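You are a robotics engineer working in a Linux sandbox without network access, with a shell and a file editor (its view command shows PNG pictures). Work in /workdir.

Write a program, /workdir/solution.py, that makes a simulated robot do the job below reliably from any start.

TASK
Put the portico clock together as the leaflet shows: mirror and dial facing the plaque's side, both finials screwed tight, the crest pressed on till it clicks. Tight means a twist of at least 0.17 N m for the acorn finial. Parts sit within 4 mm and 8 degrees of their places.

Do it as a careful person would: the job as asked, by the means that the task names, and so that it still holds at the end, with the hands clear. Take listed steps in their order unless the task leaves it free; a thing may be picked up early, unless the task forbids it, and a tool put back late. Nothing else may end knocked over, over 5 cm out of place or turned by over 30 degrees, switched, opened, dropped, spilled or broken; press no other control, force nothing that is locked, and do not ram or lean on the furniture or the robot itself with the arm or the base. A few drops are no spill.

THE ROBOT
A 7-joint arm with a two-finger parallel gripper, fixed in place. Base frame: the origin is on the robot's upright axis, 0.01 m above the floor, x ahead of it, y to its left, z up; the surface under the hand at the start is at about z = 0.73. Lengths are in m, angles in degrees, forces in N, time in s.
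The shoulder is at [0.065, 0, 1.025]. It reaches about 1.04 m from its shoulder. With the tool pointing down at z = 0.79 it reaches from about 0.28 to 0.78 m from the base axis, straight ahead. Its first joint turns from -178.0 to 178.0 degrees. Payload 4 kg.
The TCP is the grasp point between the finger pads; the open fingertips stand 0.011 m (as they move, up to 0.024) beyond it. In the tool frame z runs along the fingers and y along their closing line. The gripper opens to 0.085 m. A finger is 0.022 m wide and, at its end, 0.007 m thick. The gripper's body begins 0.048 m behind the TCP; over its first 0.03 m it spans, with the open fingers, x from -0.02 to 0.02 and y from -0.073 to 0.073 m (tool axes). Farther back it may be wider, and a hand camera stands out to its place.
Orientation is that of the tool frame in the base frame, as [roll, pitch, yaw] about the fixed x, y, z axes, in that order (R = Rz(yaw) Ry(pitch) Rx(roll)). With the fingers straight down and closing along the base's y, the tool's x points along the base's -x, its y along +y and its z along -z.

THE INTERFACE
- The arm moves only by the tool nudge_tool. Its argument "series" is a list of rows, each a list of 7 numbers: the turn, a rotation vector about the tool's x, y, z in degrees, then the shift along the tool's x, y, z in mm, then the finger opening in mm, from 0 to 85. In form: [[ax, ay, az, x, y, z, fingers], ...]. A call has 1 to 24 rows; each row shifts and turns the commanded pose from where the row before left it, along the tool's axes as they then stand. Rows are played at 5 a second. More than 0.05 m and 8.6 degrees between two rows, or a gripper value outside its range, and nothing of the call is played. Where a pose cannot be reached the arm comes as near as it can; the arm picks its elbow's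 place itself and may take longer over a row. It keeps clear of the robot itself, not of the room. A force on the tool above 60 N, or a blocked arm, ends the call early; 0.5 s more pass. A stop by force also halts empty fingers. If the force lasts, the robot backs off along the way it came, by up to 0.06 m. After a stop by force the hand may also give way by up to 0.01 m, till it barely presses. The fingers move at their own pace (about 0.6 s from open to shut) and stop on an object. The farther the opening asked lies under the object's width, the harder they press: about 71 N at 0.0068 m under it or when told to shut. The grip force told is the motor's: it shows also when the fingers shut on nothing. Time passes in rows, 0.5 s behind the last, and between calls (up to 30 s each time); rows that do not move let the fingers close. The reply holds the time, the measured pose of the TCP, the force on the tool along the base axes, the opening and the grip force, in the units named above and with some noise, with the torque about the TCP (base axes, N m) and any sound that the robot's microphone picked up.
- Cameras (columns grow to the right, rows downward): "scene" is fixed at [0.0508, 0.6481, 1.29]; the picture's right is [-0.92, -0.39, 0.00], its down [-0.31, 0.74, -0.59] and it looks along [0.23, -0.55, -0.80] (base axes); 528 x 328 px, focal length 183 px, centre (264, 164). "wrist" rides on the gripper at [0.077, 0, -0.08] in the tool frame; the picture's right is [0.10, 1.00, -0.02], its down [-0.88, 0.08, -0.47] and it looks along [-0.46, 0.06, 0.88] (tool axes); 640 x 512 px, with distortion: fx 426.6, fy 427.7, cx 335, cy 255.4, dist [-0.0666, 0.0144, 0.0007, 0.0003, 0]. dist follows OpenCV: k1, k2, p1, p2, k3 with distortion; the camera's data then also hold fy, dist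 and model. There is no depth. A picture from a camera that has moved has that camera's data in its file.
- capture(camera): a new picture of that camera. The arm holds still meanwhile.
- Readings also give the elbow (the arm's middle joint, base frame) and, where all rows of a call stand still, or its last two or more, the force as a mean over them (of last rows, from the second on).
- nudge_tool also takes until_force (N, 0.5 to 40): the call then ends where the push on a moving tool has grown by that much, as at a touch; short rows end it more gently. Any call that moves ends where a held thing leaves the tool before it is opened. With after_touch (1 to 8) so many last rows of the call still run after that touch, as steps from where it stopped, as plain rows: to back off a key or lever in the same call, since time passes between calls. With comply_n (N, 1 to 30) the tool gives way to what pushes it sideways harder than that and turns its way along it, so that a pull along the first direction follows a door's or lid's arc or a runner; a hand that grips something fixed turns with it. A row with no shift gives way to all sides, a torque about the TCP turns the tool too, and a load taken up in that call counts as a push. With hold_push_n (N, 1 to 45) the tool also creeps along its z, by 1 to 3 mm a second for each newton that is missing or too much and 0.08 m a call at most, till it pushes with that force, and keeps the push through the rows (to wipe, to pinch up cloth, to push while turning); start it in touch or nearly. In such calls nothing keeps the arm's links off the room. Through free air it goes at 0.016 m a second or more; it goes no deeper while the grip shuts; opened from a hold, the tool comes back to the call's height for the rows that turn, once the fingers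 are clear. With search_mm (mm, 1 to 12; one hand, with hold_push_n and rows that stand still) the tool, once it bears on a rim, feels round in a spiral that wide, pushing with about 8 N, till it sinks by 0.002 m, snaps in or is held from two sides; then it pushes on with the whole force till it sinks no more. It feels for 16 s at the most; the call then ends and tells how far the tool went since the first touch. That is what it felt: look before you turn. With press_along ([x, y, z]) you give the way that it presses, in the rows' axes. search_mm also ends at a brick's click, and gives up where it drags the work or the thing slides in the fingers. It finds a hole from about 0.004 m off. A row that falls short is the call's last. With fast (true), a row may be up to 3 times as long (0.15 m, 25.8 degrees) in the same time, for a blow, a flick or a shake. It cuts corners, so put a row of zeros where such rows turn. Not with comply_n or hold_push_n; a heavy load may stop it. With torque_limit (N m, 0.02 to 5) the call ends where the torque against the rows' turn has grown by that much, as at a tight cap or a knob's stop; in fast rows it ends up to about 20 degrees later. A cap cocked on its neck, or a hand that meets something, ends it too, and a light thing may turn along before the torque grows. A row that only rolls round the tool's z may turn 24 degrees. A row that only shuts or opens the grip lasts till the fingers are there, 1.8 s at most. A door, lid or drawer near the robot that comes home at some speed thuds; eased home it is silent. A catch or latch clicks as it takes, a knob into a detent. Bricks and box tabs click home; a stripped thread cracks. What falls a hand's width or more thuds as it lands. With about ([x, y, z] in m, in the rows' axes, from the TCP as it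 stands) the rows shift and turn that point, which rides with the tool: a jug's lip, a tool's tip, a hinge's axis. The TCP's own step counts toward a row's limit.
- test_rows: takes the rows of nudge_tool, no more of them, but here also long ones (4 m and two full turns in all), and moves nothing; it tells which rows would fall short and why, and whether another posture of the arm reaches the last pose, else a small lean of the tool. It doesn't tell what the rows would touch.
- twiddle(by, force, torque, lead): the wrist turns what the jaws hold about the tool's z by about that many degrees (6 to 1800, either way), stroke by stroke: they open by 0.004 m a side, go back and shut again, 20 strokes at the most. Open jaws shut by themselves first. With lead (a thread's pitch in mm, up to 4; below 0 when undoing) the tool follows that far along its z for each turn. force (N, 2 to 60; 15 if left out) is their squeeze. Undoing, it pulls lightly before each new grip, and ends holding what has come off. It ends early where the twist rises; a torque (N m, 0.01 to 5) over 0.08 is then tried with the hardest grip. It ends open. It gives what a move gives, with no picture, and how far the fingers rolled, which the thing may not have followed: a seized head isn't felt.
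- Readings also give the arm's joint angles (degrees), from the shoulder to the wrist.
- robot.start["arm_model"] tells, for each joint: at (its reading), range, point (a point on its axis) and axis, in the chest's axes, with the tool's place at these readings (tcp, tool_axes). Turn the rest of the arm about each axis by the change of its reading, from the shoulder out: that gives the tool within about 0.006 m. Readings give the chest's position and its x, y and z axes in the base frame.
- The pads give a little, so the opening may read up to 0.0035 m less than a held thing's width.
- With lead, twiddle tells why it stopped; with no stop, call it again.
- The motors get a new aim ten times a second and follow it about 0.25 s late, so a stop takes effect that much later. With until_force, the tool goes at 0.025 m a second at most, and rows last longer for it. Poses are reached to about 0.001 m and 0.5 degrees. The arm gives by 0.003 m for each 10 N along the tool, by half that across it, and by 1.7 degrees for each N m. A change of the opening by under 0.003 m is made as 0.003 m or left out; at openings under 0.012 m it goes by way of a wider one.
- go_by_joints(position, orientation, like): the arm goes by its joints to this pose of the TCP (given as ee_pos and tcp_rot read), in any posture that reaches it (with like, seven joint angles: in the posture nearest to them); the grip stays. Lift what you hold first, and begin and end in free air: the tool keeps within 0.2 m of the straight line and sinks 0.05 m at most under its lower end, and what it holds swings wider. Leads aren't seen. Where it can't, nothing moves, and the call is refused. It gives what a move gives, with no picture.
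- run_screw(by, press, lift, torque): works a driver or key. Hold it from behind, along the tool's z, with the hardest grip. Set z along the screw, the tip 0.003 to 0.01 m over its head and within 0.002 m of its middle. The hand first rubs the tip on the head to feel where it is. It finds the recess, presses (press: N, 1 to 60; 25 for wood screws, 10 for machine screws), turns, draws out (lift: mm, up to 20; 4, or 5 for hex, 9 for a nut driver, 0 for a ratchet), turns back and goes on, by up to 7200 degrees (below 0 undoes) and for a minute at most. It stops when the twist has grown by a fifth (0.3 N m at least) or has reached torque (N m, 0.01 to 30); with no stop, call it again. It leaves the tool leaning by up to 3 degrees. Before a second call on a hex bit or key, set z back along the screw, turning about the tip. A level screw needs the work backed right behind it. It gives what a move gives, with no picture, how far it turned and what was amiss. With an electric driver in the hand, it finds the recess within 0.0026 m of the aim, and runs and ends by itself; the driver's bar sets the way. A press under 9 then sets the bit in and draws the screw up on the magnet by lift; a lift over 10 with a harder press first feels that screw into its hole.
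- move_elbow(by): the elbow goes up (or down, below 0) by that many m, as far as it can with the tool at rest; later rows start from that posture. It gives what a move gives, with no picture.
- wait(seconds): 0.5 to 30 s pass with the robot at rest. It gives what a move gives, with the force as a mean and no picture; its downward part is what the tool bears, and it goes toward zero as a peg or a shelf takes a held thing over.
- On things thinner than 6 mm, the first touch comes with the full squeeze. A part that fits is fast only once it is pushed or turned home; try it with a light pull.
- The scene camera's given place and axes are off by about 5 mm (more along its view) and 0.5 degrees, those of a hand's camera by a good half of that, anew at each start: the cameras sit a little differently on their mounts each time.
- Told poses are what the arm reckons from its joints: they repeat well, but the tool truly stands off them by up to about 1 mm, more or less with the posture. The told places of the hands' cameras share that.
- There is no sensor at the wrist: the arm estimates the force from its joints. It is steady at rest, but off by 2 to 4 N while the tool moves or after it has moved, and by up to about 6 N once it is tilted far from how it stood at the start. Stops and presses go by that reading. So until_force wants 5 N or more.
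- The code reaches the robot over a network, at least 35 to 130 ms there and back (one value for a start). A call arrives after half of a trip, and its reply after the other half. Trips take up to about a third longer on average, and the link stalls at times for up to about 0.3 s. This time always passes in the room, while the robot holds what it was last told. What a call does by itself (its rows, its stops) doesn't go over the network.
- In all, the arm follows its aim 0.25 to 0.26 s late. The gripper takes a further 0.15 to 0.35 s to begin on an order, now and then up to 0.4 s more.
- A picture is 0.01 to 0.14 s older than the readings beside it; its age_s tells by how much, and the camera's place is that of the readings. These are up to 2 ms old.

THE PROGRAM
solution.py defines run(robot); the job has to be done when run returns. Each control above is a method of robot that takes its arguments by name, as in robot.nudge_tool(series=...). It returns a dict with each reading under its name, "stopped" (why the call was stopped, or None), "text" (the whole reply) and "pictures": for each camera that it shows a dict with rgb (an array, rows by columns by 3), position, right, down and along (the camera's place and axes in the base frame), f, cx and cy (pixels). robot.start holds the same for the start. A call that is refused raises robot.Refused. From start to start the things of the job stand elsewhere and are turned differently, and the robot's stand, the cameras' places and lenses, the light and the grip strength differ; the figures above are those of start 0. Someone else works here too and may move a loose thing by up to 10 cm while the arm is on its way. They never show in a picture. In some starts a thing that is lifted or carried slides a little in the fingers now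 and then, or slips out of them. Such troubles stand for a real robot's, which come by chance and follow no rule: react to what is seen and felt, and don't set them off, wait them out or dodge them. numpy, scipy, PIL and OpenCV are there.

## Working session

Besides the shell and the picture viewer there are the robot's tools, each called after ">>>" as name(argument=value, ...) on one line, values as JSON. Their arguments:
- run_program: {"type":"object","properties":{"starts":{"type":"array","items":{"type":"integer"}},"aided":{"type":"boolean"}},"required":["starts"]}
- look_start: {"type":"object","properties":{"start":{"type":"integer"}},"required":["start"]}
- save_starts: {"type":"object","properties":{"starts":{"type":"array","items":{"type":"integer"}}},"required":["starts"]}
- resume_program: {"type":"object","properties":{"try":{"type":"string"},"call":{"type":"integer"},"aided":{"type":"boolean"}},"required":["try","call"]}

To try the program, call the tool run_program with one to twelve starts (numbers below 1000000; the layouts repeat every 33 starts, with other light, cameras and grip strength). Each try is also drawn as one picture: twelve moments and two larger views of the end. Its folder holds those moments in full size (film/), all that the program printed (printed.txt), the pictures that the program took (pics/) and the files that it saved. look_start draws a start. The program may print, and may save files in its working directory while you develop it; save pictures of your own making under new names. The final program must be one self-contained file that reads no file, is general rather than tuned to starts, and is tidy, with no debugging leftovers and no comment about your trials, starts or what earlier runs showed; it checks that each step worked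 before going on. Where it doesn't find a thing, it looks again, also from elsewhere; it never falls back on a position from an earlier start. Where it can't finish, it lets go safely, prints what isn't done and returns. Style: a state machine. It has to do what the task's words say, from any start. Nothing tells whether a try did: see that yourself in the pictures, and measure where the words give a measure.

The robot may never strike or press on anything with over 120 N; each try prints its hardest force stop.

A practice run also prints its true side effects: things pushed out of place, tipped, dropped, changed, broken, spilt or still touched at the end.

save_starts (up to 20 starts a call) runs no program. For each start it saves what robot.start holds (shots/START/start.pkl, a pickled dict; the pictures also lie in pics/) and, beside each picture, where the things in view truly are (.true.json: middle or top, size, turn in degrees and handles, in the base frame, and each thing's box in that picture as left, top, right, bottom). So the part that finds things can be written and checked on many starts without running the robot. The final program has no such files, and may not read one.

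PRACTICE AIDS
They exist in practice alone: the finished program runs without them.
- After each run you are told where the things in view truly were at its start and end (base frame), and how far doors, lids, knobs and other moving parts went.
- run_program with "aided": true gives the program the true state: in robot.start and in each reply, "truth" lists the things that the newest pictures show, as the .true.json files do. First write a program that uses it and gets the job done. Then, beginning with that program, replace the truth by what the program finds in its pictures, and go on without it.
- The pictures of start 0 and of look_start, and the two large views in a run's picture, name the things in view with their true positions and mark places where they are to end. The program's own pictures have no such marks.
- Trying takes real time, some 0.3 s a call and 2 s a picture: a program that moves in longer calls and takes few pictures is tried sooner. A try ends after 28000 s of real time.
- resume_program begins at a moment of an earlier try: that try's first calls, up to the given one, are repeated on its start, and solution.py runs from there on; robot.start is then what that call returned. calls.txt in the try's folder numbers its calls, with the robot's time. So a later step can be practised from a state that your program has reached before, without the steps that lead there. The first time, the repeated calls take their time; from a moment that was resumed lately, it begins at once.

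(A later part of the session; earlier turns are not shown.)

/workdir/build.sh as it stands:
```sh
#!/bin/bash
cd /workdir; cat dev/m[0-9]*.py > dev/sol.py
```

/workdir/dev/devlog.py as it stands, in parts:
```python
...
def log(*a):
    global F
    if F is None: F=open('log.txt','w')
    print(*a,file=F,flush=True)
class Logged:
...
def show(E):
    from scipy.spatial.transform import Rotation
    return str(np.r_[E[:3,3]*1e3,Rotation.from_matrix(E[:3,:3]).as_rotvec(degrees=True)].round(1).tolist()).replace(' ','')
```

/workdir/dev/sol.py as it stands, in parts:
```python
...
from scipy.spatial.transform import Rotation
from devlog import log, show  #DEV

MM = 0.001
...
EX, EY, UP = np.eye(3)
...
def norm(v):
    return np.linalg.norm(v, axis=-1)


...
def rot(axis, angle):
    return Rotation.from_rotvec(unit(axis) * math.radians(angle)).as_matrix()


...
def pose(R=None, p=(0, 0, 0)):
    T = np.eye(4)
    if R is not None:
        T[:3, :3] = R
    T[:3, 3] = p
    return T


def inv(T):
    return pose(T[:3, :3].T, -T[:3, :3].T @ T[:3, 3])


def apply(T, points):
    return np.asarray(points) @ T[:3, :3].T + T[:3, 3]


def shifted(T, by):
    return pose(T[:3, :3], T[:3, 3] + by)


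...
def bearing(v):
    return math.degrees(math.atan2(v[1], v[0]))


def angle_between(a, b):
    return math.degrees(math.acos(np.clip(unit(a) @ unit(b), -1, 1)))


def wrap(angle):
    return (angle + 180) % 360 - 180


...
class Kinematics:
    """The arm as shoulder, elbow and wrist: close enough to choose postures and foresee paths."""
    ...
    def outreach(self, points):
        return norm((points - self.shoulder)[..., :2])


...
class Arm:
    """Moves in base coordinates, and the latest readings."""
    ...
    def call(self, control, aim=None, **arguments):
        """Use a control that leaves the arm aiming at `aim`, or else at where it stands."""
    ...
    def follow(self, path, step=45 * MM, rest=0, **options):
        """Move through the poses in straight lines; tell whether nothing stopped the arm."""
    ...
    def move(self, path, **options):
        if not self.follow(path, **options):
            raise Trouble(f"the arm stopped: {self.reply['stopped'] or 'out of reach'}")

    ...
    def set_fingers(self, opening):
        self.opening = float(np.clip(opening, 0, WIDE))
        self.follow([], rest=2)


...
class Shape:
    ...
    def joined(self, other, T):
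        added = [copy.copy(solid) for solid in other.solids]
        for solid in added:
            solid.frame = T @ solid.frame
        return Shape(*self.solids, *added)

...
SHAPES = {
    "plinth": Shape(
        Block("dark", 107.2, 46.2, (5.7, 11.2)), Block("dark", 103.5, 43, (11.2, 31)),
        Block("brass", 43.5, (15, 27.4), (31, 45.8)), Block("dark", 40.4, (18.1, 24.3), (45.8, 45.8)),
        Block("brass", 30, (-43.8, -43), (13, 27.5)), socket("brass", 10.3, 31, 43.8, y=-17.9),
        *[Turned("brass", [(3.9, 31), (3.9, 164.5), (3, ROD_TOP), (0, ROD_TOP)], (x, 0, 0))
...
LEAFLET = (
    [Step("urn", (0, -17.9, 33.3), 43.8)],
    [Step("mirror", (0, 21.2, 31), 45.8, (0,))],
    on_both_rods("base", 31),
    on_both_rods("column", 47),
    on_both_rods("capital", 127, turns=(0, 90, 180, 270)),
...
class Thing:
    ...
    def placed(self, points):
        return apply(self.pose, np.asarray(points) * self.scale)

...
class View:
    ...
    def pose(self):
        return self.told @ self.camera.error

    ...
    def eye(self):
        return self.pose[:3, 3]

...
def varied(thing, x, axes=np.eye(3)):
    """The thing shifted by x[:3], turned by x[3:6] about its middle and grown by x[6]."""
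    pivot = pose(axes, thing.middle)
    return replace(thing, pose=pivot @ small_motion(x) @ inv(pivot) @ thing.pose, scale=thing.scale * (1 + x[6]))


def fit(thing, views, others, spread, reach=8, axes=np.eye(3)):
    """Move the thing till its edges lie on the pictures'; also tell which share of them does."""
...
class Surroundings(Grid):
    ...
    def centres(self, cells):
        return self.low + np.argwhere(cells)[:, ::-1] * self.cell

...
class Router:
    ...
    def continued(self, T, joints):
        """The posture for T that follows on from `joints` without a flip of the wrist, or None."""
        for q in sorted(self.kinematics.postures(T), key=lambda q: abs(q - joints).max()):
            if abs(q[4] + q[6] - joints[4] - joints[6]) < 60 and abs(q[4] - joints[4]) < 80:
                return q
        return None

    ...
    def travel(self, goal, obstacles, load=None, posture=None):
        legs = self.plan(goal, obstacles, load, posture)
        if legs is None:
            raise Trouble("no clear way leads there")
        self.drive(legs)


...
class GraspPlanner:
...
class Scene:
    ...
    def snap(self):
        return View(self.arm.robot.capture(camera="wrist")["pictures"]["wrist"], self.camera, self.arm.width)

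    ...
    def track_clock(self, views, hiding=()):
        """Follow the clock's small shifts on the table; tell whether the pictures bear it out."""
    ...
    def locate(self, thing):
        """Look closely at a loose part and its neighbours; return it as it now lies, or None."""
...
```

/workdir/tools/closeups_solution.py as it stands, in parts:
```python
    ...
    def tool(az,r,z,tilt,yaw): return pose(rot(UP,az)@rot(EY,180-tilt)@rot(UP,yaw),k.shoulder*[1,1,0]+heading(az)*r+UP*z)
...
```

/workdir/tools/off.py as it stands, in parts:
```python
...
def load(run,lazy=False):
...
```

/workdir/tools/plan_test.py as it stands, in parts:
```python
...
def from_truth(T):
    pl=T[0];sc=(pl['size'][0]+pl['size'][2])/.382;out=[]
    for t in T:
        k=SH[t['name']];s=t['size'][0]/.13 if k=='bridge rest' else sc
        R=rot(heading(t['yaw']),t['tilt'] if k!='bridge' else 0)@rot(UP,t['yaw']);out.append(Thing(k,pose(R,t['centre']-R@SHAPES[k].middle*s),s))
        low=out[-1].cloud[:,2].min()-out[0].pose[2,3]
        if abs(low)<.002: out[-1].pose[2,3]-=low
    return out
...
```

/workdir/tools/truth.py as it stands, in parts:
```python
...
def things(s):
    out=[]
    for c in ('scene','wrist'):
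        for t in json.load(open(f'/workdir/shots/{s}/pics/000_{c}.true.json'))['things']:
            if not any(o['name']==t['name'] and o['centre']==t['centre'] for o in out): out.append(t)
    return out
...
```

```bash
cd /workdir && cat dev/m50_route.py dev/m52_grasp.py
```

```text
# ------------------------------------------------------------------------------------------------
# Free space and routes
# ------------------------------------------------------------------------------------------------
def thinned_cloud(points, cell):
    return points[np.unique(np.round(points / cell) @ [1, 1e3, 1e6], return_index=True)[1]]


class Obstacles:
    """A cloud of points to keep clear of, over the table top."""

    FAR = 30 * MM

    def __init__(self, points, table, sparse=None):
        self.points, self.table = points, table
        self.sparse = thinned_cloud(points, 15 * MM) if sparse is None else sparse

    def tree(self):
        return cKDTree(self.points)

    def around(self, point):
        """The same obstacles, cut down for quick tests of a hand that works at the point."""
        return Obstacles(self.points[norm((self.points - point)[:, :2]) < 0.22], self.table, self.sparse)

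    def hand_room(self, T, opening):
        """The distances from the fingertips and from the rest of the hand to the nearest point."""
        points = apply(inv(T), self.points)
        points = points[(abs(points - [0.035, 0, -0.055]) < np.array([0.073, 0.075, 0.085]) + self.FAR).all(1)]
        rooms = [block.distance(points).min(initial=self.FAR) for block in hand_shape(opening).solids]
        return min(rooms[:4]), min(rooms[4:])

    def hand_height(self, T, opening):
        """The heights of the fingertips and of the rest of the hand over the table."""
        up = T[2, :3]
        lows = [np.minimum(s.low * up, s.high * up).sum() + T[2, 3] - self.table for s in hand_shape(opening).solids]
        return min(lows[:4]), min(lows[4:])

    def load_room(self, points):
        nearest = self.tree.query(points, distance_upper_bound=self.FAR)[0].min()
        return min(self.FAR, nearest)

    def arm_room(self, T, elbow, wrist):
        room = self.FAR
        for a, b in ((apply(T, [0, 0, -0.17]), wrist), (wrist, elbow)):
            t = np.clip((self.sparse - a) @ (b - a) / norm(b - a) ** 2, 0, 1)
            nearest = norm(self.sparse - a - np.outer(t, b - a)).min()
            room = min(room, min(nearest, a[2] - self.table, b[2] - self.table) - 50 * MM)
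        return room


class Router:
    """Plans and drives collision-free moves: up, across by the joints, and down."""

    def __init__(self, arm):
        self.arm, self.kinematics = arm, arm.kinematics

    def continued(self, T, joints):
        """The posture for T that follows on from `joints` without a flip of the wrist, or None."""
        for q in sorted(self.kinematics.postures(T), key=lambda q: abs(q - joints).max()):
            if abs(q[4] + q[6] - joints[4] - joints[6]) < 60 and abs(q[4] - joints[4]) < 80:
                return q
        return None

    def line(self, A, B, joints):
        """Poses and postures along the straight line from A to B, or None if out of reach."""
        distance, angle = gap(A, B)
        count, stations = int(max(distance / (15 * MM), angle / 6)) + 1, []
        for i in range(count + 1):
            T = blend(A, B, i / count)
            joints = self.continued(T, joints)
            if joints is None:
                return None
            stations.append((T, joints))
        return stations

    def arc(self, start, end):
        """Poses and postures along the even turn of all joints between two stations."""
        (A, qa), (B, qb) = start, end
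        slips = [inv(self.kinematics.forward(q)[0]) @ T for T, q in (start, end)]
        count = int(max(abs(qb - qa) / [2, 2, 4, 3, 5, 4, 8])) + 1
        return [(self.kinematics.forward(qa + t * (qb - qa))[0] @ blend(*slips, t), qa + t * (qb - qa))
                for t in np.linspace(0, 1, count + 1)]

    def rise(self, T, joints, height):
        """The way from T up to a height, drawn in toward the shoulder as far as the reach needs."""
        lift = max(height - T[2, 3], 0)
        if lift < MM:
            return [(T, joints)]
        inward = -unit((T[:3, 3] - self.kinematics.hand * T[:3, 2] - self.kinematics.shoulder) * [1, 1, 0])
        for share in (0, 0.2, 0.4, 0.7, 1.1, -0.3):
            top = shifted(T, lift * (UP + share * inward))
            stations = self.line(blend(T, top, min(1, 0.02 / lift)), top, joints)
            if stations:
                return [(T, joints)] + stations
        return None

    def room(self, station, obstacles, load):
        T, joints = station
        room = min(*obstacles.hand_room(T, self.arm.opening), *obstacles.hand_height(T, self.arm.opening),
                   obstacles.arm_room(T, *self.kinematics.forward(joints)[1:]))
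        if load is not None:
            points = apply(T, load)
            room = min(room, obstacles.load_room(points), points[:, 2].min() - obstacles.table)
        return room

    def is_clear(self, stations, obstacles, load):
        """Whether the way keeps a good margin, which may shrink only toward its two ends."""
        ends = [(s[0], self.room(s, obstacles, load)) for s in (stations[0], stations[-1])]
        for station in stations[len(stations) // 2:] + stations[:len(stations) // 2]:
            needed = min(25 * MM, *(min(0.7 * room, room - MM) + 0.1 * gap(T, station[0])[0]
                                    for T, room in ends))
            if self.room(station, obstacles, load) < needed:
                return False
        return True

    def plan(self, goal, obstacles, load=None, posture=None):
        """The legs (up, across, down) of a way to the goal, or None."""
        here, joints = self.arm.aim, self.arm.joints
        postures = [posture] if posture is not None else sorted(
            self.kinematics.postures(goal), key=lambda q: abs(q - joints).max() + abs(q[4]))
        heights = max(here[2, 3], goal[2, 3]) + np.array([-1, 0, 0.04, 0.08, 0.13, 0.18, 0.24, 0.31, 0.38])
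        for q, height in itertools.product(postures, heights):
            up, down = self.rise(here, joints, height), self.rise(goal, q, height)
            if up and down:
                across = self.arc(up[-1], down[-1])
                if self.is_clear(up + across + down[::-1], obstacles, load):
                    return up, across, down[::-1]
        return None

    def drive(self, legs):
        arm, (up, across, down) = self.arm, legs
        (top, posture), goal = down[0], down[-1][0]
        flips = min(abs(q[5]) for _, q in across) < 15 and abs(posture - across[0][1])[4] > 30
        arm.follow([up[-1][0]] + ([] if flips else self.thinned([T for T, _ in across])))
        if arm.reply["stopped"]:
            raise Trouble(f"the arm stopped: {arm.reply['stopped']}")
        if gap(arm.aim, top)[0] > MM or abs(arm.joints - posture).max() > 35:
            arm.swing(top, posture)
        if len(down) > 1:
            arm.move([goal])

    @staticmethod
    def thinned(poses):
        """As few of the poses as give rows of a legal length."""
        kept = [poses[0]]
        for T, following in itertools.pairwise(poses[1:]):
            distance, angle = gap(kept[-1], following)
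            if distance > 44 * MM or angle > 8.3:
                kept.append(T)
        return kept[1:] + poses[-1:]

    def travel(self, goal, obstacles, load=None, posture=None):
        legs = self.plan(goal, obstacles, load, posture)
        if legs is None:
            raise Trouble("no clear way leads there")
        self.drive(legs)


# ------------------------------------------------------------------------------------------------
# Choosing grasps
# ------------------------------------------------------------------------------------------------
@dataclass(frozen=True)
class Hold:
    """Two opposite patches of a part that the pads can press on (mm)."""

    width: float
    heights: tuple
    half_breadth: float = 2
    turns: tuple = None  # of the closing line about the part's axis; None for any
    aims: tuple = None  # (across, height) of good places for the pads; None for the middle
    cost: float = 0


ACROSS, ALONG = (0, 180), (90, 270)
HOLDS = {
    "plinth": [Hold(20.6, (31, 43.8), turns=tuple(range(0, 360, 30)))],
    "mirror": [Hold(6, (0, 108), 40, ACROSS, ((0, 94), (24, 94), (-24, 94))),
               Hold(80, (0, 108), 3, ALONG, ((0, 96),), cost=4)],
    "urn": [Hold(26.6, (32, 42))],
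    "base": [Hold(35.5, (0, 9))],
    "column": [Hold(23.6, (0, 80), aims=((0, 66), (0, 72), (0, 48)))],
    "capital": [Hold(33, (7.5, 16), 16, ACROSS + ALONG)],
    "bridge": [Hold(24.6, (13, 27), 16, ACROSS), Hold(32.8, (13, 27), 12, ALONG, cost=0.3),
               Hold(56, (0, 13), 40, ACROSS, cost=1)],
    "finial": [Hold(23.6, (0, 13))],
    "drum": [Hold(35.5, (30, 90), 20, ACROSS, ((0, 72),)), Hold(18.4, (95, 107), cost=2),
             Hold(75.5, (52, 62), 17, ALONG, cost=3)],
    "crest": [Hold(22.8, (22, 32))],
}
TIP_CLEARANCE = 1.5 * MM


@dataclass(eq=False)
class Grasp:
    """The tool's pose in a part's frame, and the part's width there."""

    pose: np.ndarray
    width: float


def pad_place(thing, hold, aim, lean, floors):
    """The tool's pose on a hold that closes along y, backed off the floors, and its cost."""
    R = rot(EY, 180 + lean)
    reach = finger_reach(hold.width * thing.scale * MM)
    tip = np.array([aim[0], 0, aim[1]]) * thing.scale * MM + 10 * MM * R[:, 2]
    for up, level in floors * 2:
        tip = tip + up * max(0, level + TIP_CLEARANCE - tip @ up + 11 * MM * abs(R[:, 0] @ up))
    x, z = np.meshgrid(np.arange(-hold.half_breadth, hold.half_breadth + 1), np.arange(*hold.heights) + 0.5)
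    patch = (np.c_[x.ravel(), 0 * x.ravel(), z.ravel()] * thing.scale * MM - tip) @ R
    covered = patch[(abs(patch[:, 0]) < 10.5 * MM) & (patch[:, 2] < -0.5 * MM) & (patch[:, 2] > -36 * MM)]
    if len(covered) < 14:
        return None, math.inf
    return pose(R, tip - reach * R[:, 2]), hold.cost + 25 / len(covered) + abs(aim[0]) / 30


def grasp_families(thing, up_after):
    """Grasps, with their cost, in groups that differ only by a turn about the part's axis."""
    up_now = thing.pose[2, :3]
    families = []
    for hold in HOLDS[thing.kind]:
        turns = hold.turns or range(0, 360, 15)
        leaning = [up for up in (up_now, up_after) if abs(up[2]) < 0.95]
        if hold.turns is None and leaning:
            turns = [bearing(leaning[0]), bearing(leaning[0]) + 180]
        groups = [turns] if thing.kind in ROUND and not leaning else [[turn] for turn in turns]
        for group in groups:
            spin = rot(UP, group[0])
            floors = [(unit(up @ spin * [1, 0, 1]), (thing.shape.hull @ up).min() * thing.scale)
                      for up in (up_now, up_after)]
            if max(abs(up @ spin[:, 1]) for up in (up_now, up_after)) > 0.5:
                continue
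            if thing.kind in ("plinth", "bridge", "drum") and hold.width < 34:
                floors.append((UP, hold.heights[0] * thing.scale * MM))
            for aim, lean in itertools.product(hold.aims or [(0, np.mean(hold.heights))], range(-180, 180, 5)):
                T, cost = pad_place(thing, hold, aim, lean, floors)
                if T is None:
                    continue
                tilts = [angle_between(-spin @ T[:3, 2], up) for up in (up_now, up_after)]
                if tilts[0] < 80 and tilts[1] < 92:
                    grasps = [Grasp(pose(rot(UP, turn)) @ T, hold.width * thing.scale * MM) for turn in group]
                    families.append((cost + sum(tilts) / 90 + (np.array(tilts) ** 2).sum() / 60 ** 2, grasps))
    return sorted(families, key=lambda family: family[0])


@dataclass(eq=False)
class Visit:
    """How the open hand comes to a pose at a part, or leaves it."""

    pose: np.ndarray
    standoff: np.ndarray
    posture: np.ndarray
    opening: float
    cost: float


@dataclass(eq=False)
class Transfer:
    """A way to take a thing and bring it to a target pose."""

    thing: Thing
    grasp: Grasp
    pick: Visit
    place: Visit
    cost: float

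    @property
    def target(self):
        return self.place.pose @ inv(self.grasp.pose)


class GraspPlanner:
    def __init__(self, router):
        self.router, self.kinematics, self.strain = router, router.kinematics, router.kinematics.strain

    def visit(self, T, width, lift, obstacles, budget):
        """The best way to be at T, coming or going open and moving up by `lift` shut; or None."""
        postures = [q for q in self.kinematics.postures(T) if self.strain(q) < budget]
        tips, body = obstacles.hand_height(T, width)
        if not postures or tips < 0.5 * MM or body < 4 * MM:
            return None
        q = min(postures, key=self.strain)
        if (obstacles.arm_room(T, *self.kinematics.forward(q)[1:]) < 5 * MM
                or not self.router.line(T, shifted(T, lift * UP), q)):
            return None

        def crowding(poses, opening, limit):
            worst = 0
            for station in poses:
                tips, body = obstacles.hand_room(station, opening)
                room = min(tips, body - 1.5 * MM)
                worst = max(worst, math.inf if room < 0.8 * MM else 5 * MM / min(room, 12 * MM) - 5 / 12)
                if worst >= limit:
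                    return math.inf
            return worst

        budget -= self.strain(q)
        carried = crowding([shifted(T, h * UP) for h in np.arange(0, lift, 12 * MM)], width, budget)
        best = None
        for spare, away in itertools.product((7, 4, 2.5), (-T[:3, 2], UP)) if carried < budget else ():
            opening = min(width + 2 * spare * MM, WIDE)
            snug = 8 * MM / (opening - width) - 4 / 7
            way = self.router.line(T, shifted(T, 50 * MM * away), q) if snug + carried < budget else None
            if way:
                cost = snug + max(carried, crowding([station for station, _ in way], opening, budget - snug))
                if cost < budget:
                    best, budget = Visit(T, *way[-1], opening, cost + self.strain(q)), cost - 0.05
        return best

    def best_visit(self, options, lift, obstacles, budget):
        """The cheapest of the visits to (tool pose, grasp) options."""
        best = None, None
        for T, grasp in sorted(options, key=lambda o: min(map(self.strain, self.kinematics.postures(o[0])), default=9)):
            visit = self.visit(T, grasp.width, lift, obstacles, budget)
            if visit:
                best, budget = (visit, grasp), visit.cost - 0.05
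        return best

    def transfer(self, thing, targets, obstacles, drop, max_tilt=92, budget=25):
        """The cheapest transfer to one of the targets, which differ by turns about the vertical."""
        here, there = obstacles.around(thing.middle), obstacles.around(targets[0][:3, 3])
        best = None
        for cost, grasps in grasp_families(thing, targets[0][2, :3]):
            if cost >= budget:
                break
            if angle_between((targets[0] @ grasps[0].pose)[:3, 2], -UP) > max_tilt:
                continue
            pick, grasp = self.best_visit([(thing.pose @ g.pose, g) for g in grasps], 30 * MM, here, budget - cost)
            if pick:
                place, _ = self.best_visit([(T @ grasp.pose, grasp) for T in targets], drop, there, budget - cost - pick.cost)
                if place:
                    best = Transfer(thing, grasp, pick, place, cost + pick.cost + place.cost)
                    budget = best.cost - 0.15
        return best
```

```bash
cd /workdir && cat tools/plan_test.py tools/off.py tools/find_test.py tools/truth.py tools/gt.py tools/scene_view.py
```

```text
from off import *
from truth import things
import time
def from_truth(T):
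    pl=T[0];sc=(pl['size'][0]+pl['size'][2])/.382;out=[]
    for t in T:
        k=SH[t['name']];s=t['size'][0]/.13 if k=='bridge rest' else sc
        R=rot(heading(t['yaw']),t['tilt'] if k!='bridge' else 0)@rot(UP,t['yaw']);out.append(Thing(k,pose(R,t['centre']-R@SHAPES[k].middle*s),s))
        low=out[-1].cloud[:,2].min()-out[0].pose[2,3]
        if abs(low)<.002: out[-1].pose[2,3]-=low
    return out
if __name__=='__main__':
  for s in sys.argv[1:]:
    class R: start=pickle.load(open(f'/workdir/shots/{s}/start.pkl','rb'))
    arm=Arm(R);gp=GraspPlanner(Router(arm));W=from_truth(things(s));clock=W.pop(0);z0=clock.pose[2,3]
    for step in sum(LEAFLET,[]):
        c=[t for t in W if t.kind==step.kind]
        if c:
            th=c[0];W.remove(th);t0=time.time();ob=Obstacles(np.concatenate([t.cloud for t in W+[clock]]),z0)
            tg=[clock.pose@pose(rot(UP,a),np.array(step.seat)*MM*clock.scale) for a in step.turns]
            tr=gp.transfer(th,tg,ob,(step.mouth-step.seat[2]+12)*MM)
            print(s,step.kind,round(time.time()-t0,1),tr and (np.round([tr.cost,tr.grasp.width*1e3,angle_between(tr.pick.pose[:3,2],-UP),angle_between(tr.place.pose[:3,2],-UP),tr.pick.cost,tr.place.cost],1),tr.pick.posture.round(),tr.place.posture.round()))
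        clock.shape=clock.shape.joined(SHAPES[step.kind],pose(None,np.array(step.seat)*MM))
"""offline helpers"""
import sys,glob,pickle,re,os
sys.path[:0]=['/workdir/dev','/workdir/tools']
from sol import *
from mont import mont
np.set_printoptions(precision=2,suppress=True,linewidth=200)
SH={'clock plinth':'plinth','round column base':'base','alabaster column':'column','square capital':'capital','clock bridge':'bridge','clock mirror':'mirror','blue urn':'urn','clock drum':'drum','acorn finial':'finial','pine cone crest':'crest','mirror holder':'mirror holder','bridge rest':'bridge rest','movement holder':'movement holder','leaflet':'leaflet'}
def load(run,lazy=False):
    d=f'/workdir/runs/{run}';recs=[]
    with open(d+'/views.pk','rb') as f:
        while True:
            try: recs.append(pickle.load(f))
            except EOFError: break
    fs=sorted(glob.glob(d+'/pics/*_wrist.png'),key=lambda f:int(os.path.basename(f).split('_')[0]))[-len(recs):]
    views=[];cam=None
    for (n,p,r,tr),f in zip(recs,fs):
        p['rgb']=cv2.imread(f)[...,::-1].copy()
        T=pose(Rotation.from_euler('xyz',r['tcp_rot'],degrees=True).as_matrix(),r['ee_pos'])
        cam=cam or Camera(p,T)
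        v=View(p,cam,r['grip_width']);v.truth=tr;v.call=n;v.reading=r;v.file=f;views.append(v)
    return cam,views
def looks(run):
    out={};cur=None
    for l in open(f'/workdir/runs/{run}/log.txt'):
        if l.startswith('LOOK'): cur=SH.get(re.match(r'LOOK (.+?) \d',l)[1],'other')
        m=re.search(r'capture v(\d+)',l)
        if m: out.setdefault(cur,[]).append(int(m[1]))
    return out
def show(E): return np.r_[E[:3,3]*1e3,rotvec(E[:3,:3])]
def crop(v,things,size=420,centre=None,rad=None,gain=1.0,draw=True,others=()):
    c=things[0].middle if centre is None else centre; rad=rad or things[0].radius*1.15
    p=v.project(c); r=rad/apply(inv(v.pose),c)[2]*v.camera.focal[0]; k=size/2/r
    im=cv2.warpAffine(v.rgb[...,::-1],np.array([[k,0,size/2-k*p[0]],[0,k,size/2-k*p[1]]]),(size,size),flags=cv2.INTER_CUBIC)
    im=np.uint8(np.clip(255*(im/255.*gain)**0.8,0,255))
    for t in things if draw else ():
        pts=t.placed(t.shape.edges(t.local(v.eye),rad/40)[0]);pts=pts[in_sight(pts,v,[o for o in [*things,*others] if o is not t])]
        for q in (v.project(pts)-p)*k+size/2:
            if 0<=q[0]<size-1 and 0<=q[1]<size-1: im[int(q[1]):int(q[1])+2,int(q[0]):int(q[0])+2]=(255,255,0)
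    return im
from gt import *
import time,sol
cv2.setNumThreads(1)
ALL=[s.kind for g in LEAFLET for s in g]+list(HOLDERS)
def err(p,t):
    k=t.kind
    a=angle_between(p.pose[:3,2],t.pose[:3,2]) if k in ROUND else min(gap(p.pose@pose(rot(UP,x)),t.pose)[1] for x in {'capital':(0,90,180,270),'bridge':(0,180),'bridge rest':(0,180)}.get(k,(0,)))
    return norm(p.middle-t.middle)*1e3,a
def report(F,W):
    o=[];M={id(t):m for t,m,_,_ in sol.TRACE};ok=[]
    for t in W:
        c=[p for p in F if p.kind==t.kind]
        if not c: o.append('MISSING '+t.kind);continue
        p=min(c,key=lambda p:err(p,t)[0]);d,a=err(p,t)
        if d>2.5 or a>6: o.append('%s %.0fmm %.0fdeg m%.2f'%(t.kind,d,a,M.get(id(p),0)))
        else: ok.append((round(M.get(id(p),1),2).__float__(),t.kind))
    fp=max([(round(float(m),2),t.kind,t.middle.round(2).tolist()) for t,m,free,_ in sol.TRACE if not any(overlap(t,w) for w in W)],default=None)
    return o,sorted(ok)[:2],'FP',fp
if __name__=='__main__':
  for r in sys.argv[1:] or RUNS:
    cam,V,W=gt(r);t0=time.time();P=Palette(V);sol.TRACE.clear()
    top=Surroundings(P,V,.74).top;vol=Volume(P,V,(*top.min(0)[:2],.715),np.r_[top.max(0)[:2],.93]);f=Finder(P,V)
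    F=f.find(['plinth'],1.0,vol,.74,top,[]);z0=F[0].pose[2,3]
    F+=f.find(ALL,F[0].scale,vol,z0,top,F)
    print(r[-2:],round(F[0].scale/W[0].scale,3),*report(F,W),round(time.time()-t0,1),flush=True)
import json,sys,pickle
def things(s):
    out=[]
    for c in ('scene','wrist'):
        for t in json.load(open(f'/workdir/shots/{s}/pics/000_{c}.true.json'))['things']:
            if not any(o['name']==t['name'] and o['centre']==t['centre'] for o in out): out.append(t)
    return out
if __name__=='__main__':
    for s in sys.argv[1:]:
        d=pickle.load(open(f'/workdir/shots/{s}/start.pkl','rb'))
        print('==',s,d['ee_pos'],d['tcp_rot'],d['pictures']['scene']['position'],d['pictures']['scene']['f'],d['pictures']['scene']['rgb'].shape,d['pictures']['wrist']['f'],d['pictures']['wrist']['rgb'].shape)
        for t in things(s): print('  ',{k:v for k,v in t.items() if k!='box'}.values().__repr__()[12:])
"""fit true poses to the survey of a run -> gt.pk"""
from off import *
import time
def truth_list(V):
    T={}
    for v in V:
        for t in v.truth: T[t['name']+str(np.round(t['centre'][:2],3))]=t
    return sorted(T.values(),key=lambda t:t['name']!='clock plinth')
def gt(run):
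    n=12 if run<'009' else 23
    cam,V=load(run);V=V[:n];f=f'/workdir/runs/{run}/gt.pk'
    if os.path.exists(f):
        cam.error,W=pickle.load(open(f,'rb'));return cam,V,[Thing(*w) for w in W]
    cam.calibrate(V);T=truth_list(V);pl=T[0];sc=(pl['size'][0]+pl['size'][2])/.382;opts=[]
    for t in T:
        k=SH.get(t['name'])
        if k not in SHAPES: continue
        s=t['size'][0]/.13 if k=='bridge rest' else t['size'][0]/.2 if k in HOLDERS else sc
        if t['tilt']<2: Rs=[rot(UP,t['yaw'])]
        elif k in ROUND: Rs=[rot(UP,a)@rot(EX,t['tilt']) for a in range(0,360,20)]
        else: Rs=[rot(UP,t['yaw'])@rot(heading(a),t['tilt']) for a in range(0,360,30)]
        opts.append([Thing(k,pose(R,t['centre']-R@SHAPES[k].middle*s-(UP*.0028*s if k=='plinth' else 0)*-1),s) for R in Rs])
    W=[o[0] for o in opts];out=[]
    for i,o in enumerate(opts):
        oth=[w for j,w in enumerate(W) if j!=i];vs=sorted([v for v in V if in_sight(o[0].middle[None],v,[]).all()],key=lambda v:norm(v.eye-o[0].middle))[:4]
        if len(o)>1: o=sorted(o,key=lambda t:-np.concatenate([x.match(t,1.5) for x in outlines(t,vs,oth,4)]).mean())[:3]
        t,sup=max((fit(t,vs,oth,[.002]*3+[.05*(len(o)>1)]*2+[.05,0],6) for t in o),key=lambda r:r[1])
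        out.append(f'{t.kind[:4]}{sup:.2f}:{norm(t.middle-o[0].middle)*1e3:.1f}');W[i]=t
    print(run,show(cam.error).round(1),' '.join(out))
    pickle.dump((cam.error,[(w.kind,w.pose,w.scale) for w in W]),open(f,'wb'));return cam,V,W
RUNS=[os.path.basename(d) for d in sorted(glob.glob('/workdir/runs/00[89]_*'))]
if __name__=='__main__':
    for r in sys.argv[1:] or RUNS: gt(r)
from gt import *
from find_test import err
ims=[]
for r in sys.argv[1:]:
    cam,V=load(r);cam.error,W,cl,floor=pickle.load(open(f'/workdir/runs/{r}/scene.pk','rb'));W=[Thing(*w) for w in W]
    o=[]
    for t in truth_list(V[:23]):
        k=SH.get(t['name']);c=[w for w in W if w.kind==k]
        if c:
            d=min([(w.middle-t['centre'])*1e3 for w in c],key=norm);o.append(k[:4]+str(d.round().astype(int).tolist()).replace(' ',''))
        elif k in SHAPES: o.append('MISSING '+k)
    print(r,*o)
    im=cv2.resize(np.uint8(np.dstack([(floor>0)*90]*3)),None,fx=4,fy=4,interpolation=0);P=lambda p:np.int32((p[...,:2]-[-.505,-.605])*400)
    for p in cl[np.argsort(cl[:,2])]: cv2.circle(im,P(p),2,(0,int((p[2]-W[0].pose[2,3])*800),255),-1)
    for w in W: cv2.polylines(im,[cv2.convexHull(P(w.cloud))],True,(255,255,0))
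    ims.append(im[60:,60:][::-1])
mont(ims,'/workdir/view/a.png',3,.75)
```

View /workdir/start0/pics/000_scene.png

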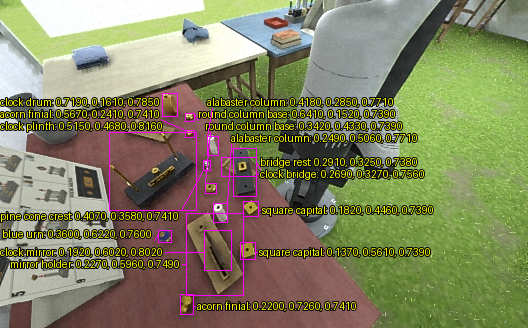

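View /workdir/start0/pics/000_wrist.png

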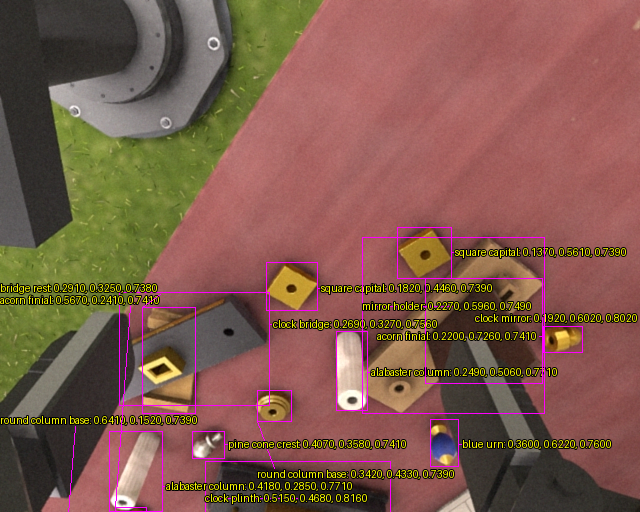

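```bash
cd /workdir && ./build.sh && cd tools && export OMP_NUM_THREADS=1 OPENBLAS_NUM_THREADS=1 && (python find_test.py 008_start{66,67,68,70,71,73,74} 009_start100 > /tmp/f1.txt 2>&1 & python find_test.py 008_start{83,89,91,94,98} 009_start103 009_start131 > /tmp/f2.txt 2>&1; wait); cat /tmp/f1.txt /tmp/f2.txt
```

```text
66 1.001 ['base 411mm 0deg m0.59', 'MISSING bridge rest'] [(0.59, 'base'), (0.63, 'crest')] FP (0.6, 'mirror holder', [0.24, 0.59, 0.75]) 24.7
67 1.0 ['MISSING drum', 'MISSING bridge rest'] [(0.68, 'crest'), (0.7, 'finial')] FP (0.67, 'movement holder', [0.5, 0.55, 0.75]) 25.5
68 0.997 ['finial 2mm 6deg m0.62', 'crest 3mm 5deg m0.64', 'MISSING bridge rest'] [(0.66, 'base'), (0.68, 'base')] FP (0.59, 'movement holder', [0.44, 0.58, 0.76]) 25.8
70 1.001 ['MISSING mirror', 'MISSING bridge rest'] [(0.67, 'crest'), (0.68, 'mirror holder')] FP (0.63, 'movement holder', [0.71, -0.02, 0.75]) 28.4
71 0.995 ['base 5mm 0deg m0.80', 'MISSING bridge rest'] [(0.66, 'mirror'), (0.7, 'crest')] FP (0.63, 'movement holder', [0.27, 0.67, 0.77]) 24.7
73 0.997 ['MISSING bridge rest', 'mirror holder 1mm 180deg m0.71'] [(0.67, 'mirror'), (0.69, 'crest')] FP (0.68, 'bridge', [0.38, 0.3, 0.75]) 25.3
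74 1.001 ['mirror 6mm 0deg m0.68', 'MISSING bridge rest', 'mirror holder 0mm 180deg m0.68'] [(0.64, 'crest'), (0.66, 'drum')] FP (0.68, 'movement holder', [0.38, 0.76, 0.74]) 24.7
00 1.0 ['MISSING bridge rest'] [(0.61, 'mirror'), (0.65, 'crest')] FP (0.59, 'mirror holder', [0.5, 0.54, 0.75]) 32.6
83 0.997 ['mirror holder 0mm 180deg m0.59'] [(0.57, 'mirror'), (0.62, 'crest')] FP (0.56, 'movement holder', [0.31, 0.61, 0.76]) 26.5
89 0.998 ['MISSING drum'] [(0.65, 'crest'), (0.71, 'finial')] FP (0.66, 'movement holder', [0.47, 0.61, 0.74]) 25.7
91 1.0 ['MISSING bridge rest', 'mirror holder 0mm 180deg m0.65'] [(0.58, 'mirror'), (0.63, 'crest')] FP (0.66, 'movement holder', [0.39, 0.57, 0.75]) 26.6
94 0.994 ['MISSING bridge rest'] [(0.65, 'crest'), (0.65, 'drum')] FP (0.62, 'movement holder', [0.7, 0.43, 0.75]) 26.0
98 0.996 ['drum 5mm 9deg m0.52', 'crest 2mm 20deg m0.48', 'mirror holder 0mm 180deg m0.68'] [(0.6, 'base'), (0.62, 'base')] FP (0.67, 'movement holder', [0.35, 0.71, 0.75]) 26.7
03 1.0 ['MISSING bridge rest'] [(0.51, 'mirror'), (0.6, 'crest')] FP (0.56, 'movement holder', [0.45, 0.5, 0.75]) 37.3
31 0.999 ['mirror holder 0mm 180deg m0.73'] [(0.59, 'mirror'), (0.64, 'finial')] FP (0.62, 'movement holder', [0.35, 0.71, 0.75]) 35.7
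```

```bash
cd /workdir && cat > dev/m62_hand.py <<'EOF'
# ------------------------------------------------------------------------------------------------
# The part in the hand
# ------------------------------------------------------------------------------------------------
class Load:
    """A gripped thing and how it sits in the fingers."""

    def __init__(self, thing, grasp, view, others):
        self.thing, self.width = thing, view.opening
        closing = inv(thing.pose)[:3, :3] @ view.tool[:3, 1]
        squared = Rotation.align_vectors(view.tool[:3, 1], thing.pose[:3, :3] @ grasp.pose[:3, 1])[0].as_rotvec()
        thing = varied(thing, [0, 0, 0, *squared, 0])
        off_centre = (inv(view.tool) @ thing.pose @ grasp.pose)[1, 3]
        thing = thing.at(shifted(thing.pose, -off_centre * view.tool[:3, 1]))
        prior = inv(view.tool) @ thing.pose  #DEV
        thing, self.support = fit(thing, [view], others, [MM, MM, 0, 0, 0, 0, 0], 6)
        self.relative = inv(view.tool) @ thing.pose
        self.seen, support = self.sighted(self.relative, view, others, 6)
        log("load", round(off_centre / MM, 1), "planar", show(self.relative @ inv(prior)), round(self.support, 2), "free", self.change(self.relative, self.seen), round(support, 2))  #DEV

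    def change(self, A, B):  #DEV
        m = self.thing.shape.middle * self.thing.scale  #DEV
        return show(pose(B[:3, :3] @ A[:3, :3].T, apply(B, m) - apply(A, m)))  #DEV

    def at(self, tool):
        return self.thing.at(tool @ self.relative)

    @property
    def cloud(self):
        return self.at(np.eye(4)).cloud

    def sighted(self, guess, view, others, reach):
        thing, support = fit(self.thing.at(view.tool @ guess), [view], others,
                             [2 * MM, 0.5 * MM, 2 * MM, 0, 0.1, 0, 0], reach, view.tool[:3, :3])
        return inv(view.tool) @ thing.pose, support

    def follow_slip(self, view, others):
        seen, support = self.sighted(self.seen, view, others, 12)
        log("slip", self.change(self.seen, seen), round(support, 2))  #DEV


EOF
cat > dev/m70_machine.py <<'EOF'
# ------------------------------------------------------------------------------------------------
# The job
# ------------------------------------------------------------------------------------------------
HOVER = 12 * MM


class Assembly:
    def __init__(self, robot):
        self.arm = Arm(robot)
        self.scene = Scene(self.arm)
        self.router = self.scene.router
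        self.planner = GraspPlanner(self.router)
        self.todo = [step for group in LEAFLET for step in group]
        self.step = self.transfer = self.load = self.seat = None

    def survey(self):
        self.scene.survey([step.kind for step in self.todo], 0)
        return "choose"

    def seats(self, step):
        clock = self.scene.clock
        return [clock.pose @ pose(rot(UP, turn), np.array(step.seat) * MM * clock.scale) for turn in step.turns]

    def depth(self, step):
        return (step.mouth - step.seat[2]) * MM * self.scene.clock.scale if step else 0

    def spots(self, thing):
        scene = self.scene
        cells = scene.surroundings.centres((scene.floor > thing.radius + 0.03)[None])
        cells = cells[abs(scene.kinematics.outreach(cells) - 0.52) < 0.12]
        room = cKDTree(scene.obstacles(thing).sparse[:, :2]).query(cells[:, :2])[0] - thing.radius
        costs = 0.05 / np.clip(room, 0.001, 0.1) + norm(cells - thing.middle)
        spots = []
        for cell in cells[np.argsort(costs)][:(room > 0.015).sum()]:
            if all(norm(cell - spot) > 0.1 for spot in spots) and len(spots) < 4:
                spots.append(cell)
        return spots

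    def choose(self):
        scene = self.scene
        if not self.todo:
            return None
        step = self.todo[0]
        thing = scene.locate(next(thing for thing in scene.things if thing.kind == step.kind))
        compare(thing)  #DEV
        obstacles = scene.obstacles(thing)
        self.step = step
        self.transfer = self.planner.transfer(thing, self.seats(step), obstacles, self.depth(step) + HOVER,
                                              1 if step.kind == "finial" else 25 if step.kind == "crest" else 92)
        if self.transfer is None:
            self.step = None
            for spot in self.spots(thing):
                targets = [pose(rot(UP, turn), spot) for turn in range(0, 360, 15)]
                self.transfer = self.transfer or self.planner.transfer(thing, targets, obstacles, HOVER)
        tr = self.transfer  #DEV
        log("PLAN", step.kind, bool(self.step), tr and np.round([tr.cost, angle_between(tr.pick.pose[:3, 2], -UP), angle_between(tr.place.pose[:3, 2], -UP), tr.pick.cost, tr.place.cost], 1))  #DEV
        return "pick" if self.transfer else None

    def pick(self):
        scene, arm, transfer = self.scene, self.arm, self.transfer
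        old, visit, others = transfer.thing, transfer.pick, scene.others(transfer.thing)
        arm.opening = visit.opening
        self.router.travel(visit.standoff, scene.obstacles(), posture=visit.posture)
        thing, support = fit(old, [scene.snap()], others, [2 * MM, 2 * MM, 0, 0, 0, 0.05, 0])
        log("standoff", show(pose(None, thing.middle - old.middle)), round(support, 2))  #DEV
        arm.move([thing.pose @ transfer.grasp.pose], step=5 * MM, until_force=10)
        arm.set_fingers(transfer.grasp.width - 7 * MM)
        self.load = Load(thing, transfer.grasp, scene.snap(), others)
        compare(self.load.at(arm.pose))  #DEV
        scene.things.remove(old)
        self.seat = inv(scene.clock.pose) @ transfer.target
        arm.move([shifted(arm.aim, 30 * MM * UP)], step=10 * MM)
        return "carry"

    def goal(self, height):
        target = self.scene.clock.pose @ self.seat if self.step else self.transfer.target
        return shifted(target @ inv(self.load.relative), height * UP)

    def carry(self):
        scene, arm = self.scene, self.arm
        self.router.travel(self.goal(self.depth(self.step) + HOVER), scene.obstacles(), self.load.cloud,
                           self.router.continued(self.goal(self.depth(self.step) + HOVER), self.transfer.place.posture))
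        view = scene.snap()
        self.load.follow_slip(view, scene.everything)
        compare(self.load.at(arm.pose))  #DEV
        if self.step:
            scene.track_clock([view], [self.load.at(view.tool)])
            compare(scene.clock)  #DEV
        return "insert" if self.step else "set_down"

    def height(self):
        return self.arm.pose[2, 3] - self.goal(0)[2, 3]

    def insert(self):
        arm, depth = self.arm, self.depth(self.step)
        arm.move([self.goal(depth + 3 * MM)], rest=2)
        log("err", show(inv(arm.aim) @ arm.pose))  #DEV
        if not arm.follow([self.goal(depth - 6 * MM)], step=MM, until_force=6):
            log("BLOCKED at", round((self.height() - depth) / MM, 1))  #DEV
            self.scene.snap()
            arm.follow([], rest=2, hold_push_n=8, search_mm=4, press_along=(-arm.pose[2, :3]).tolist())
            arm.aim = arm.pose
            log("found at", show(inv(self.goal(depth)) @ arm.pose))  #DEV
        if self.height() > 8 * MM:
            arm.follow([shifted(arm.aim, (3 * MM - self.height()) * UP)], step=5 * MM, until_force=10)
        arm.follow([shifted(arm.aim, (-5 * MM - self.height()) * UP)], step=MM, until_force=6)
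        log("seated at", round(self.height() / MM, 1))  #DEV
        return "screw" if self.step.kind == "finial" else "press" if self.step.kind == "crest" else "release"

    def set_down(self):
        self.arm.move([self.goal(3 * MM)], rest=2)
        self.arm.follow([self.goal(-4 * MM)], step=MM, until_force=5)
        log("seated at", round(self.height() / MM, 1))  #DEV
        return "release"

    def screw(self):
        self.scene.snap()
        self.arm.call("twiddle", by=1800, torque=0.25, lead=1.25)
        self.scene.snap()
        return "release"

    def press(self):
        self.arm.follow([], rest=10, hold_push_n=40)
        self.arm.aim = self.arm.pose
        return "release"

    def release(self):
        scene, arm, place = self.scene, self.arm, self.transfer.place
        arm.set_fingers(place.opening)
        arm.move([shifted(arm.aim, place.standoff[:3, 3] - place.pose[:3, 3])], step=15 * MM)
        view = scene.snap()
        if self.step:
            self.todo.remove(self.step)
            seat = pose(self.seat[:3, :3], self.seat[:3, 3] / scene.clock.scale)
            scene.clock = replace(scene.clock, shape=scene.clock.shape.joined(SHAPES[self.step.kind], seat))
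            scene.track_clock([view])
            compare(self.load.thing.at(scene.clock.pose @ self.seat))  #DEV
        else:
            scene.things.insert(0, self.load.thing.at(self.transfer.target))
        self.load = None
        return "choose"
EOF
cat >> dev/devlog.py <<'EOF'

ROBOT=[None]
NAMES={'clock plinth':'plinth','round column base':'base','alabaster column':'column','square capital':'capital','clock bridge':'bridge','clock mirror':'mirror','blue urn':'urn','clock drum':'drum','acorn finial':'finial','pine cone crest':'crest'}
def compare(thing):
    """log believed middle minus true centre"""
    import sol
    if thing is None or not ROBOT[0].truth: return
    m=thing.placed(sol.SHAPES[thing.kind].middle-(thing.kind=='plinth')*np.array([0,0,.00285]))
    c=[t for t in ROBOT[0].truth if NAMES.get(t['name'])==thing.kind]
    if c:
        t=min(c,key=lambda t:np.linalg.norm(m-t['centre']))
        log('   truth',thing.kind,((m-t['centre'])*1e3).round(1).tolist(),'tilt',round(sol.angle_between(thing.pose[:3,2],sol.UP),1),t['tilt'],'yaw',round(sol.bearing(thing.pose[:3,0]),1),t['yaw'],{k:v for k,v in t.items() if k not in('name','centre','size','yaw','tilt','box','foot_top_z')} or '')
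EOF
sed -i 's/from devlog import log, show  #DEV/from devlog import log, show, compare  #DEV/' dev/m00_head.py
cat > solution.py <<'EOF'
import sys,os;os.environ['OMP_NUM_THREADS']=os.environ['OPENBLAS_NUM_THREADS']='1';sys.path.insert(0,'/workdir/dev')
from devrun import run
EOF
cat > dev/devrun.py <<'EOF'
from sol import *
import devlog,pickle,os,traceback,time,sol
from devlog import *
def save(m,state,n):
    os.makedirs('st',exist_ok=True);r,rep=m.arm.robot,m.arm.reply;m.arm.robot=None;m.arm.reply={k:v for k,v in rep.items() if k!='pictures'}
    if m.scene.surroundings is not None: m.scene.surroundings.views=None
    pickle.dump((m,state),open(f'st_{n:04d}.pk','wb'));m.arm.robot=r
def run(robot):
    cv2.setNumThreads(1)
    robot=Logged(robot);ROBOT[0]=robot
    if robot.start['time_s']>0:
        name,n,*rest=open('/workdir/resume.txt').read().split();robot.n=int(n)
        m,state=pickle.load(open(f'/workdir/runs/{name}/st_{int(n):04d}.pk','rb'));m.arm.robot=robot;robot.last=m.arm.reply
        if rest:
            exec(open(rest[0]).read(),{**globals(),'m':m,'arm':m.arm,'scene':m.scene,'robot':robot});return
    else: m,state=Assembly(robot),'survey'
    try:
        while state:
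            save(m,state,robot.n);log(f'== {state} @{robot.n} cpu{time.process_time():.0f}');state=getattr(m,state)()
    except Exception: log(traceback.format_exc());print(traceback.format_exc()[-300:])
EOF
./build.sh; python - <<'EOF'
import sys;sys.path[:0]=['/workdir/tools']
from plan_test import *
for s in range(33):
    class R: start=pickle.load(open(f'/workdir/shots/{s}/start.pkl','rb'))
    k=Kinematics(R.start);W=from_truth(things(s));c=W[0]
    print(s,k.outreach(c.placed([[-.076,0,0],[0,0,0],[.076,0,0]])).round(2),round(wrap(bearing(-c.pose[:3,1])-bearing(c.middle-k.shoulder))),end=' | ')
EOF
```

```text
0 [0.59 0.65 0.72] -60 | 1 [0.52 0.56 0.6 ] -146 | 2 [0.76 0.69 0.62] 97 | 3 [0.48 0.55 0.62] -94 | 4 [0.61 0.62 0.63] -175 | 5 [0.7  0.62 0.55] 84 | 6 [0.72 0.67 0.63] 39 | 7 [0.58 0.59 0.61] -170 | 8 [0.71 0.64 0.58] 106 | 9 [0.57 0.59 0.63] -157 | 10 [0.49 0.5  0.53] -18 | 11 [0.6  0.53 0.47] 112 | 12 [0.5  0.49 0.49] 176 | 13 [0.61 0.58 0.56] 19 | 14 [0.57 0.55 0.53] 166 | 15 [0.52 0.59 0.66] -93 | 16 [0.56 0.55 0.54] 172 | 17 [0.7  0.69 0.69] 3 | 18 [0.6  0.57 0.55] 159 | 19 [0.58 0.64 0.71] -122 | 20 [0.51 0.52 0.53] -173 | 21 [0.69 0.62 0.54] 91 | 22 [0.54 0.6  0.67] -62 | 23 [0.53 0.56 0.59] -158 | 24 [0.64 0.57 0.5 ] 71 | 25 [0.5  0.57 0.64] -102 | 26 [0.61 0.56 0.51] 138 | 27 [0.61 0.58 0.55] 157 | 28 [0.53 0.54 0.55] -8 | 29 [0.59 0.6  0.61] -8 | 30 [0.62 0.63 0.66] -16 | 31 [0.53 0.5  0.48] 162 | 32 [0.68 0.68 0.69] -177 | 
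```

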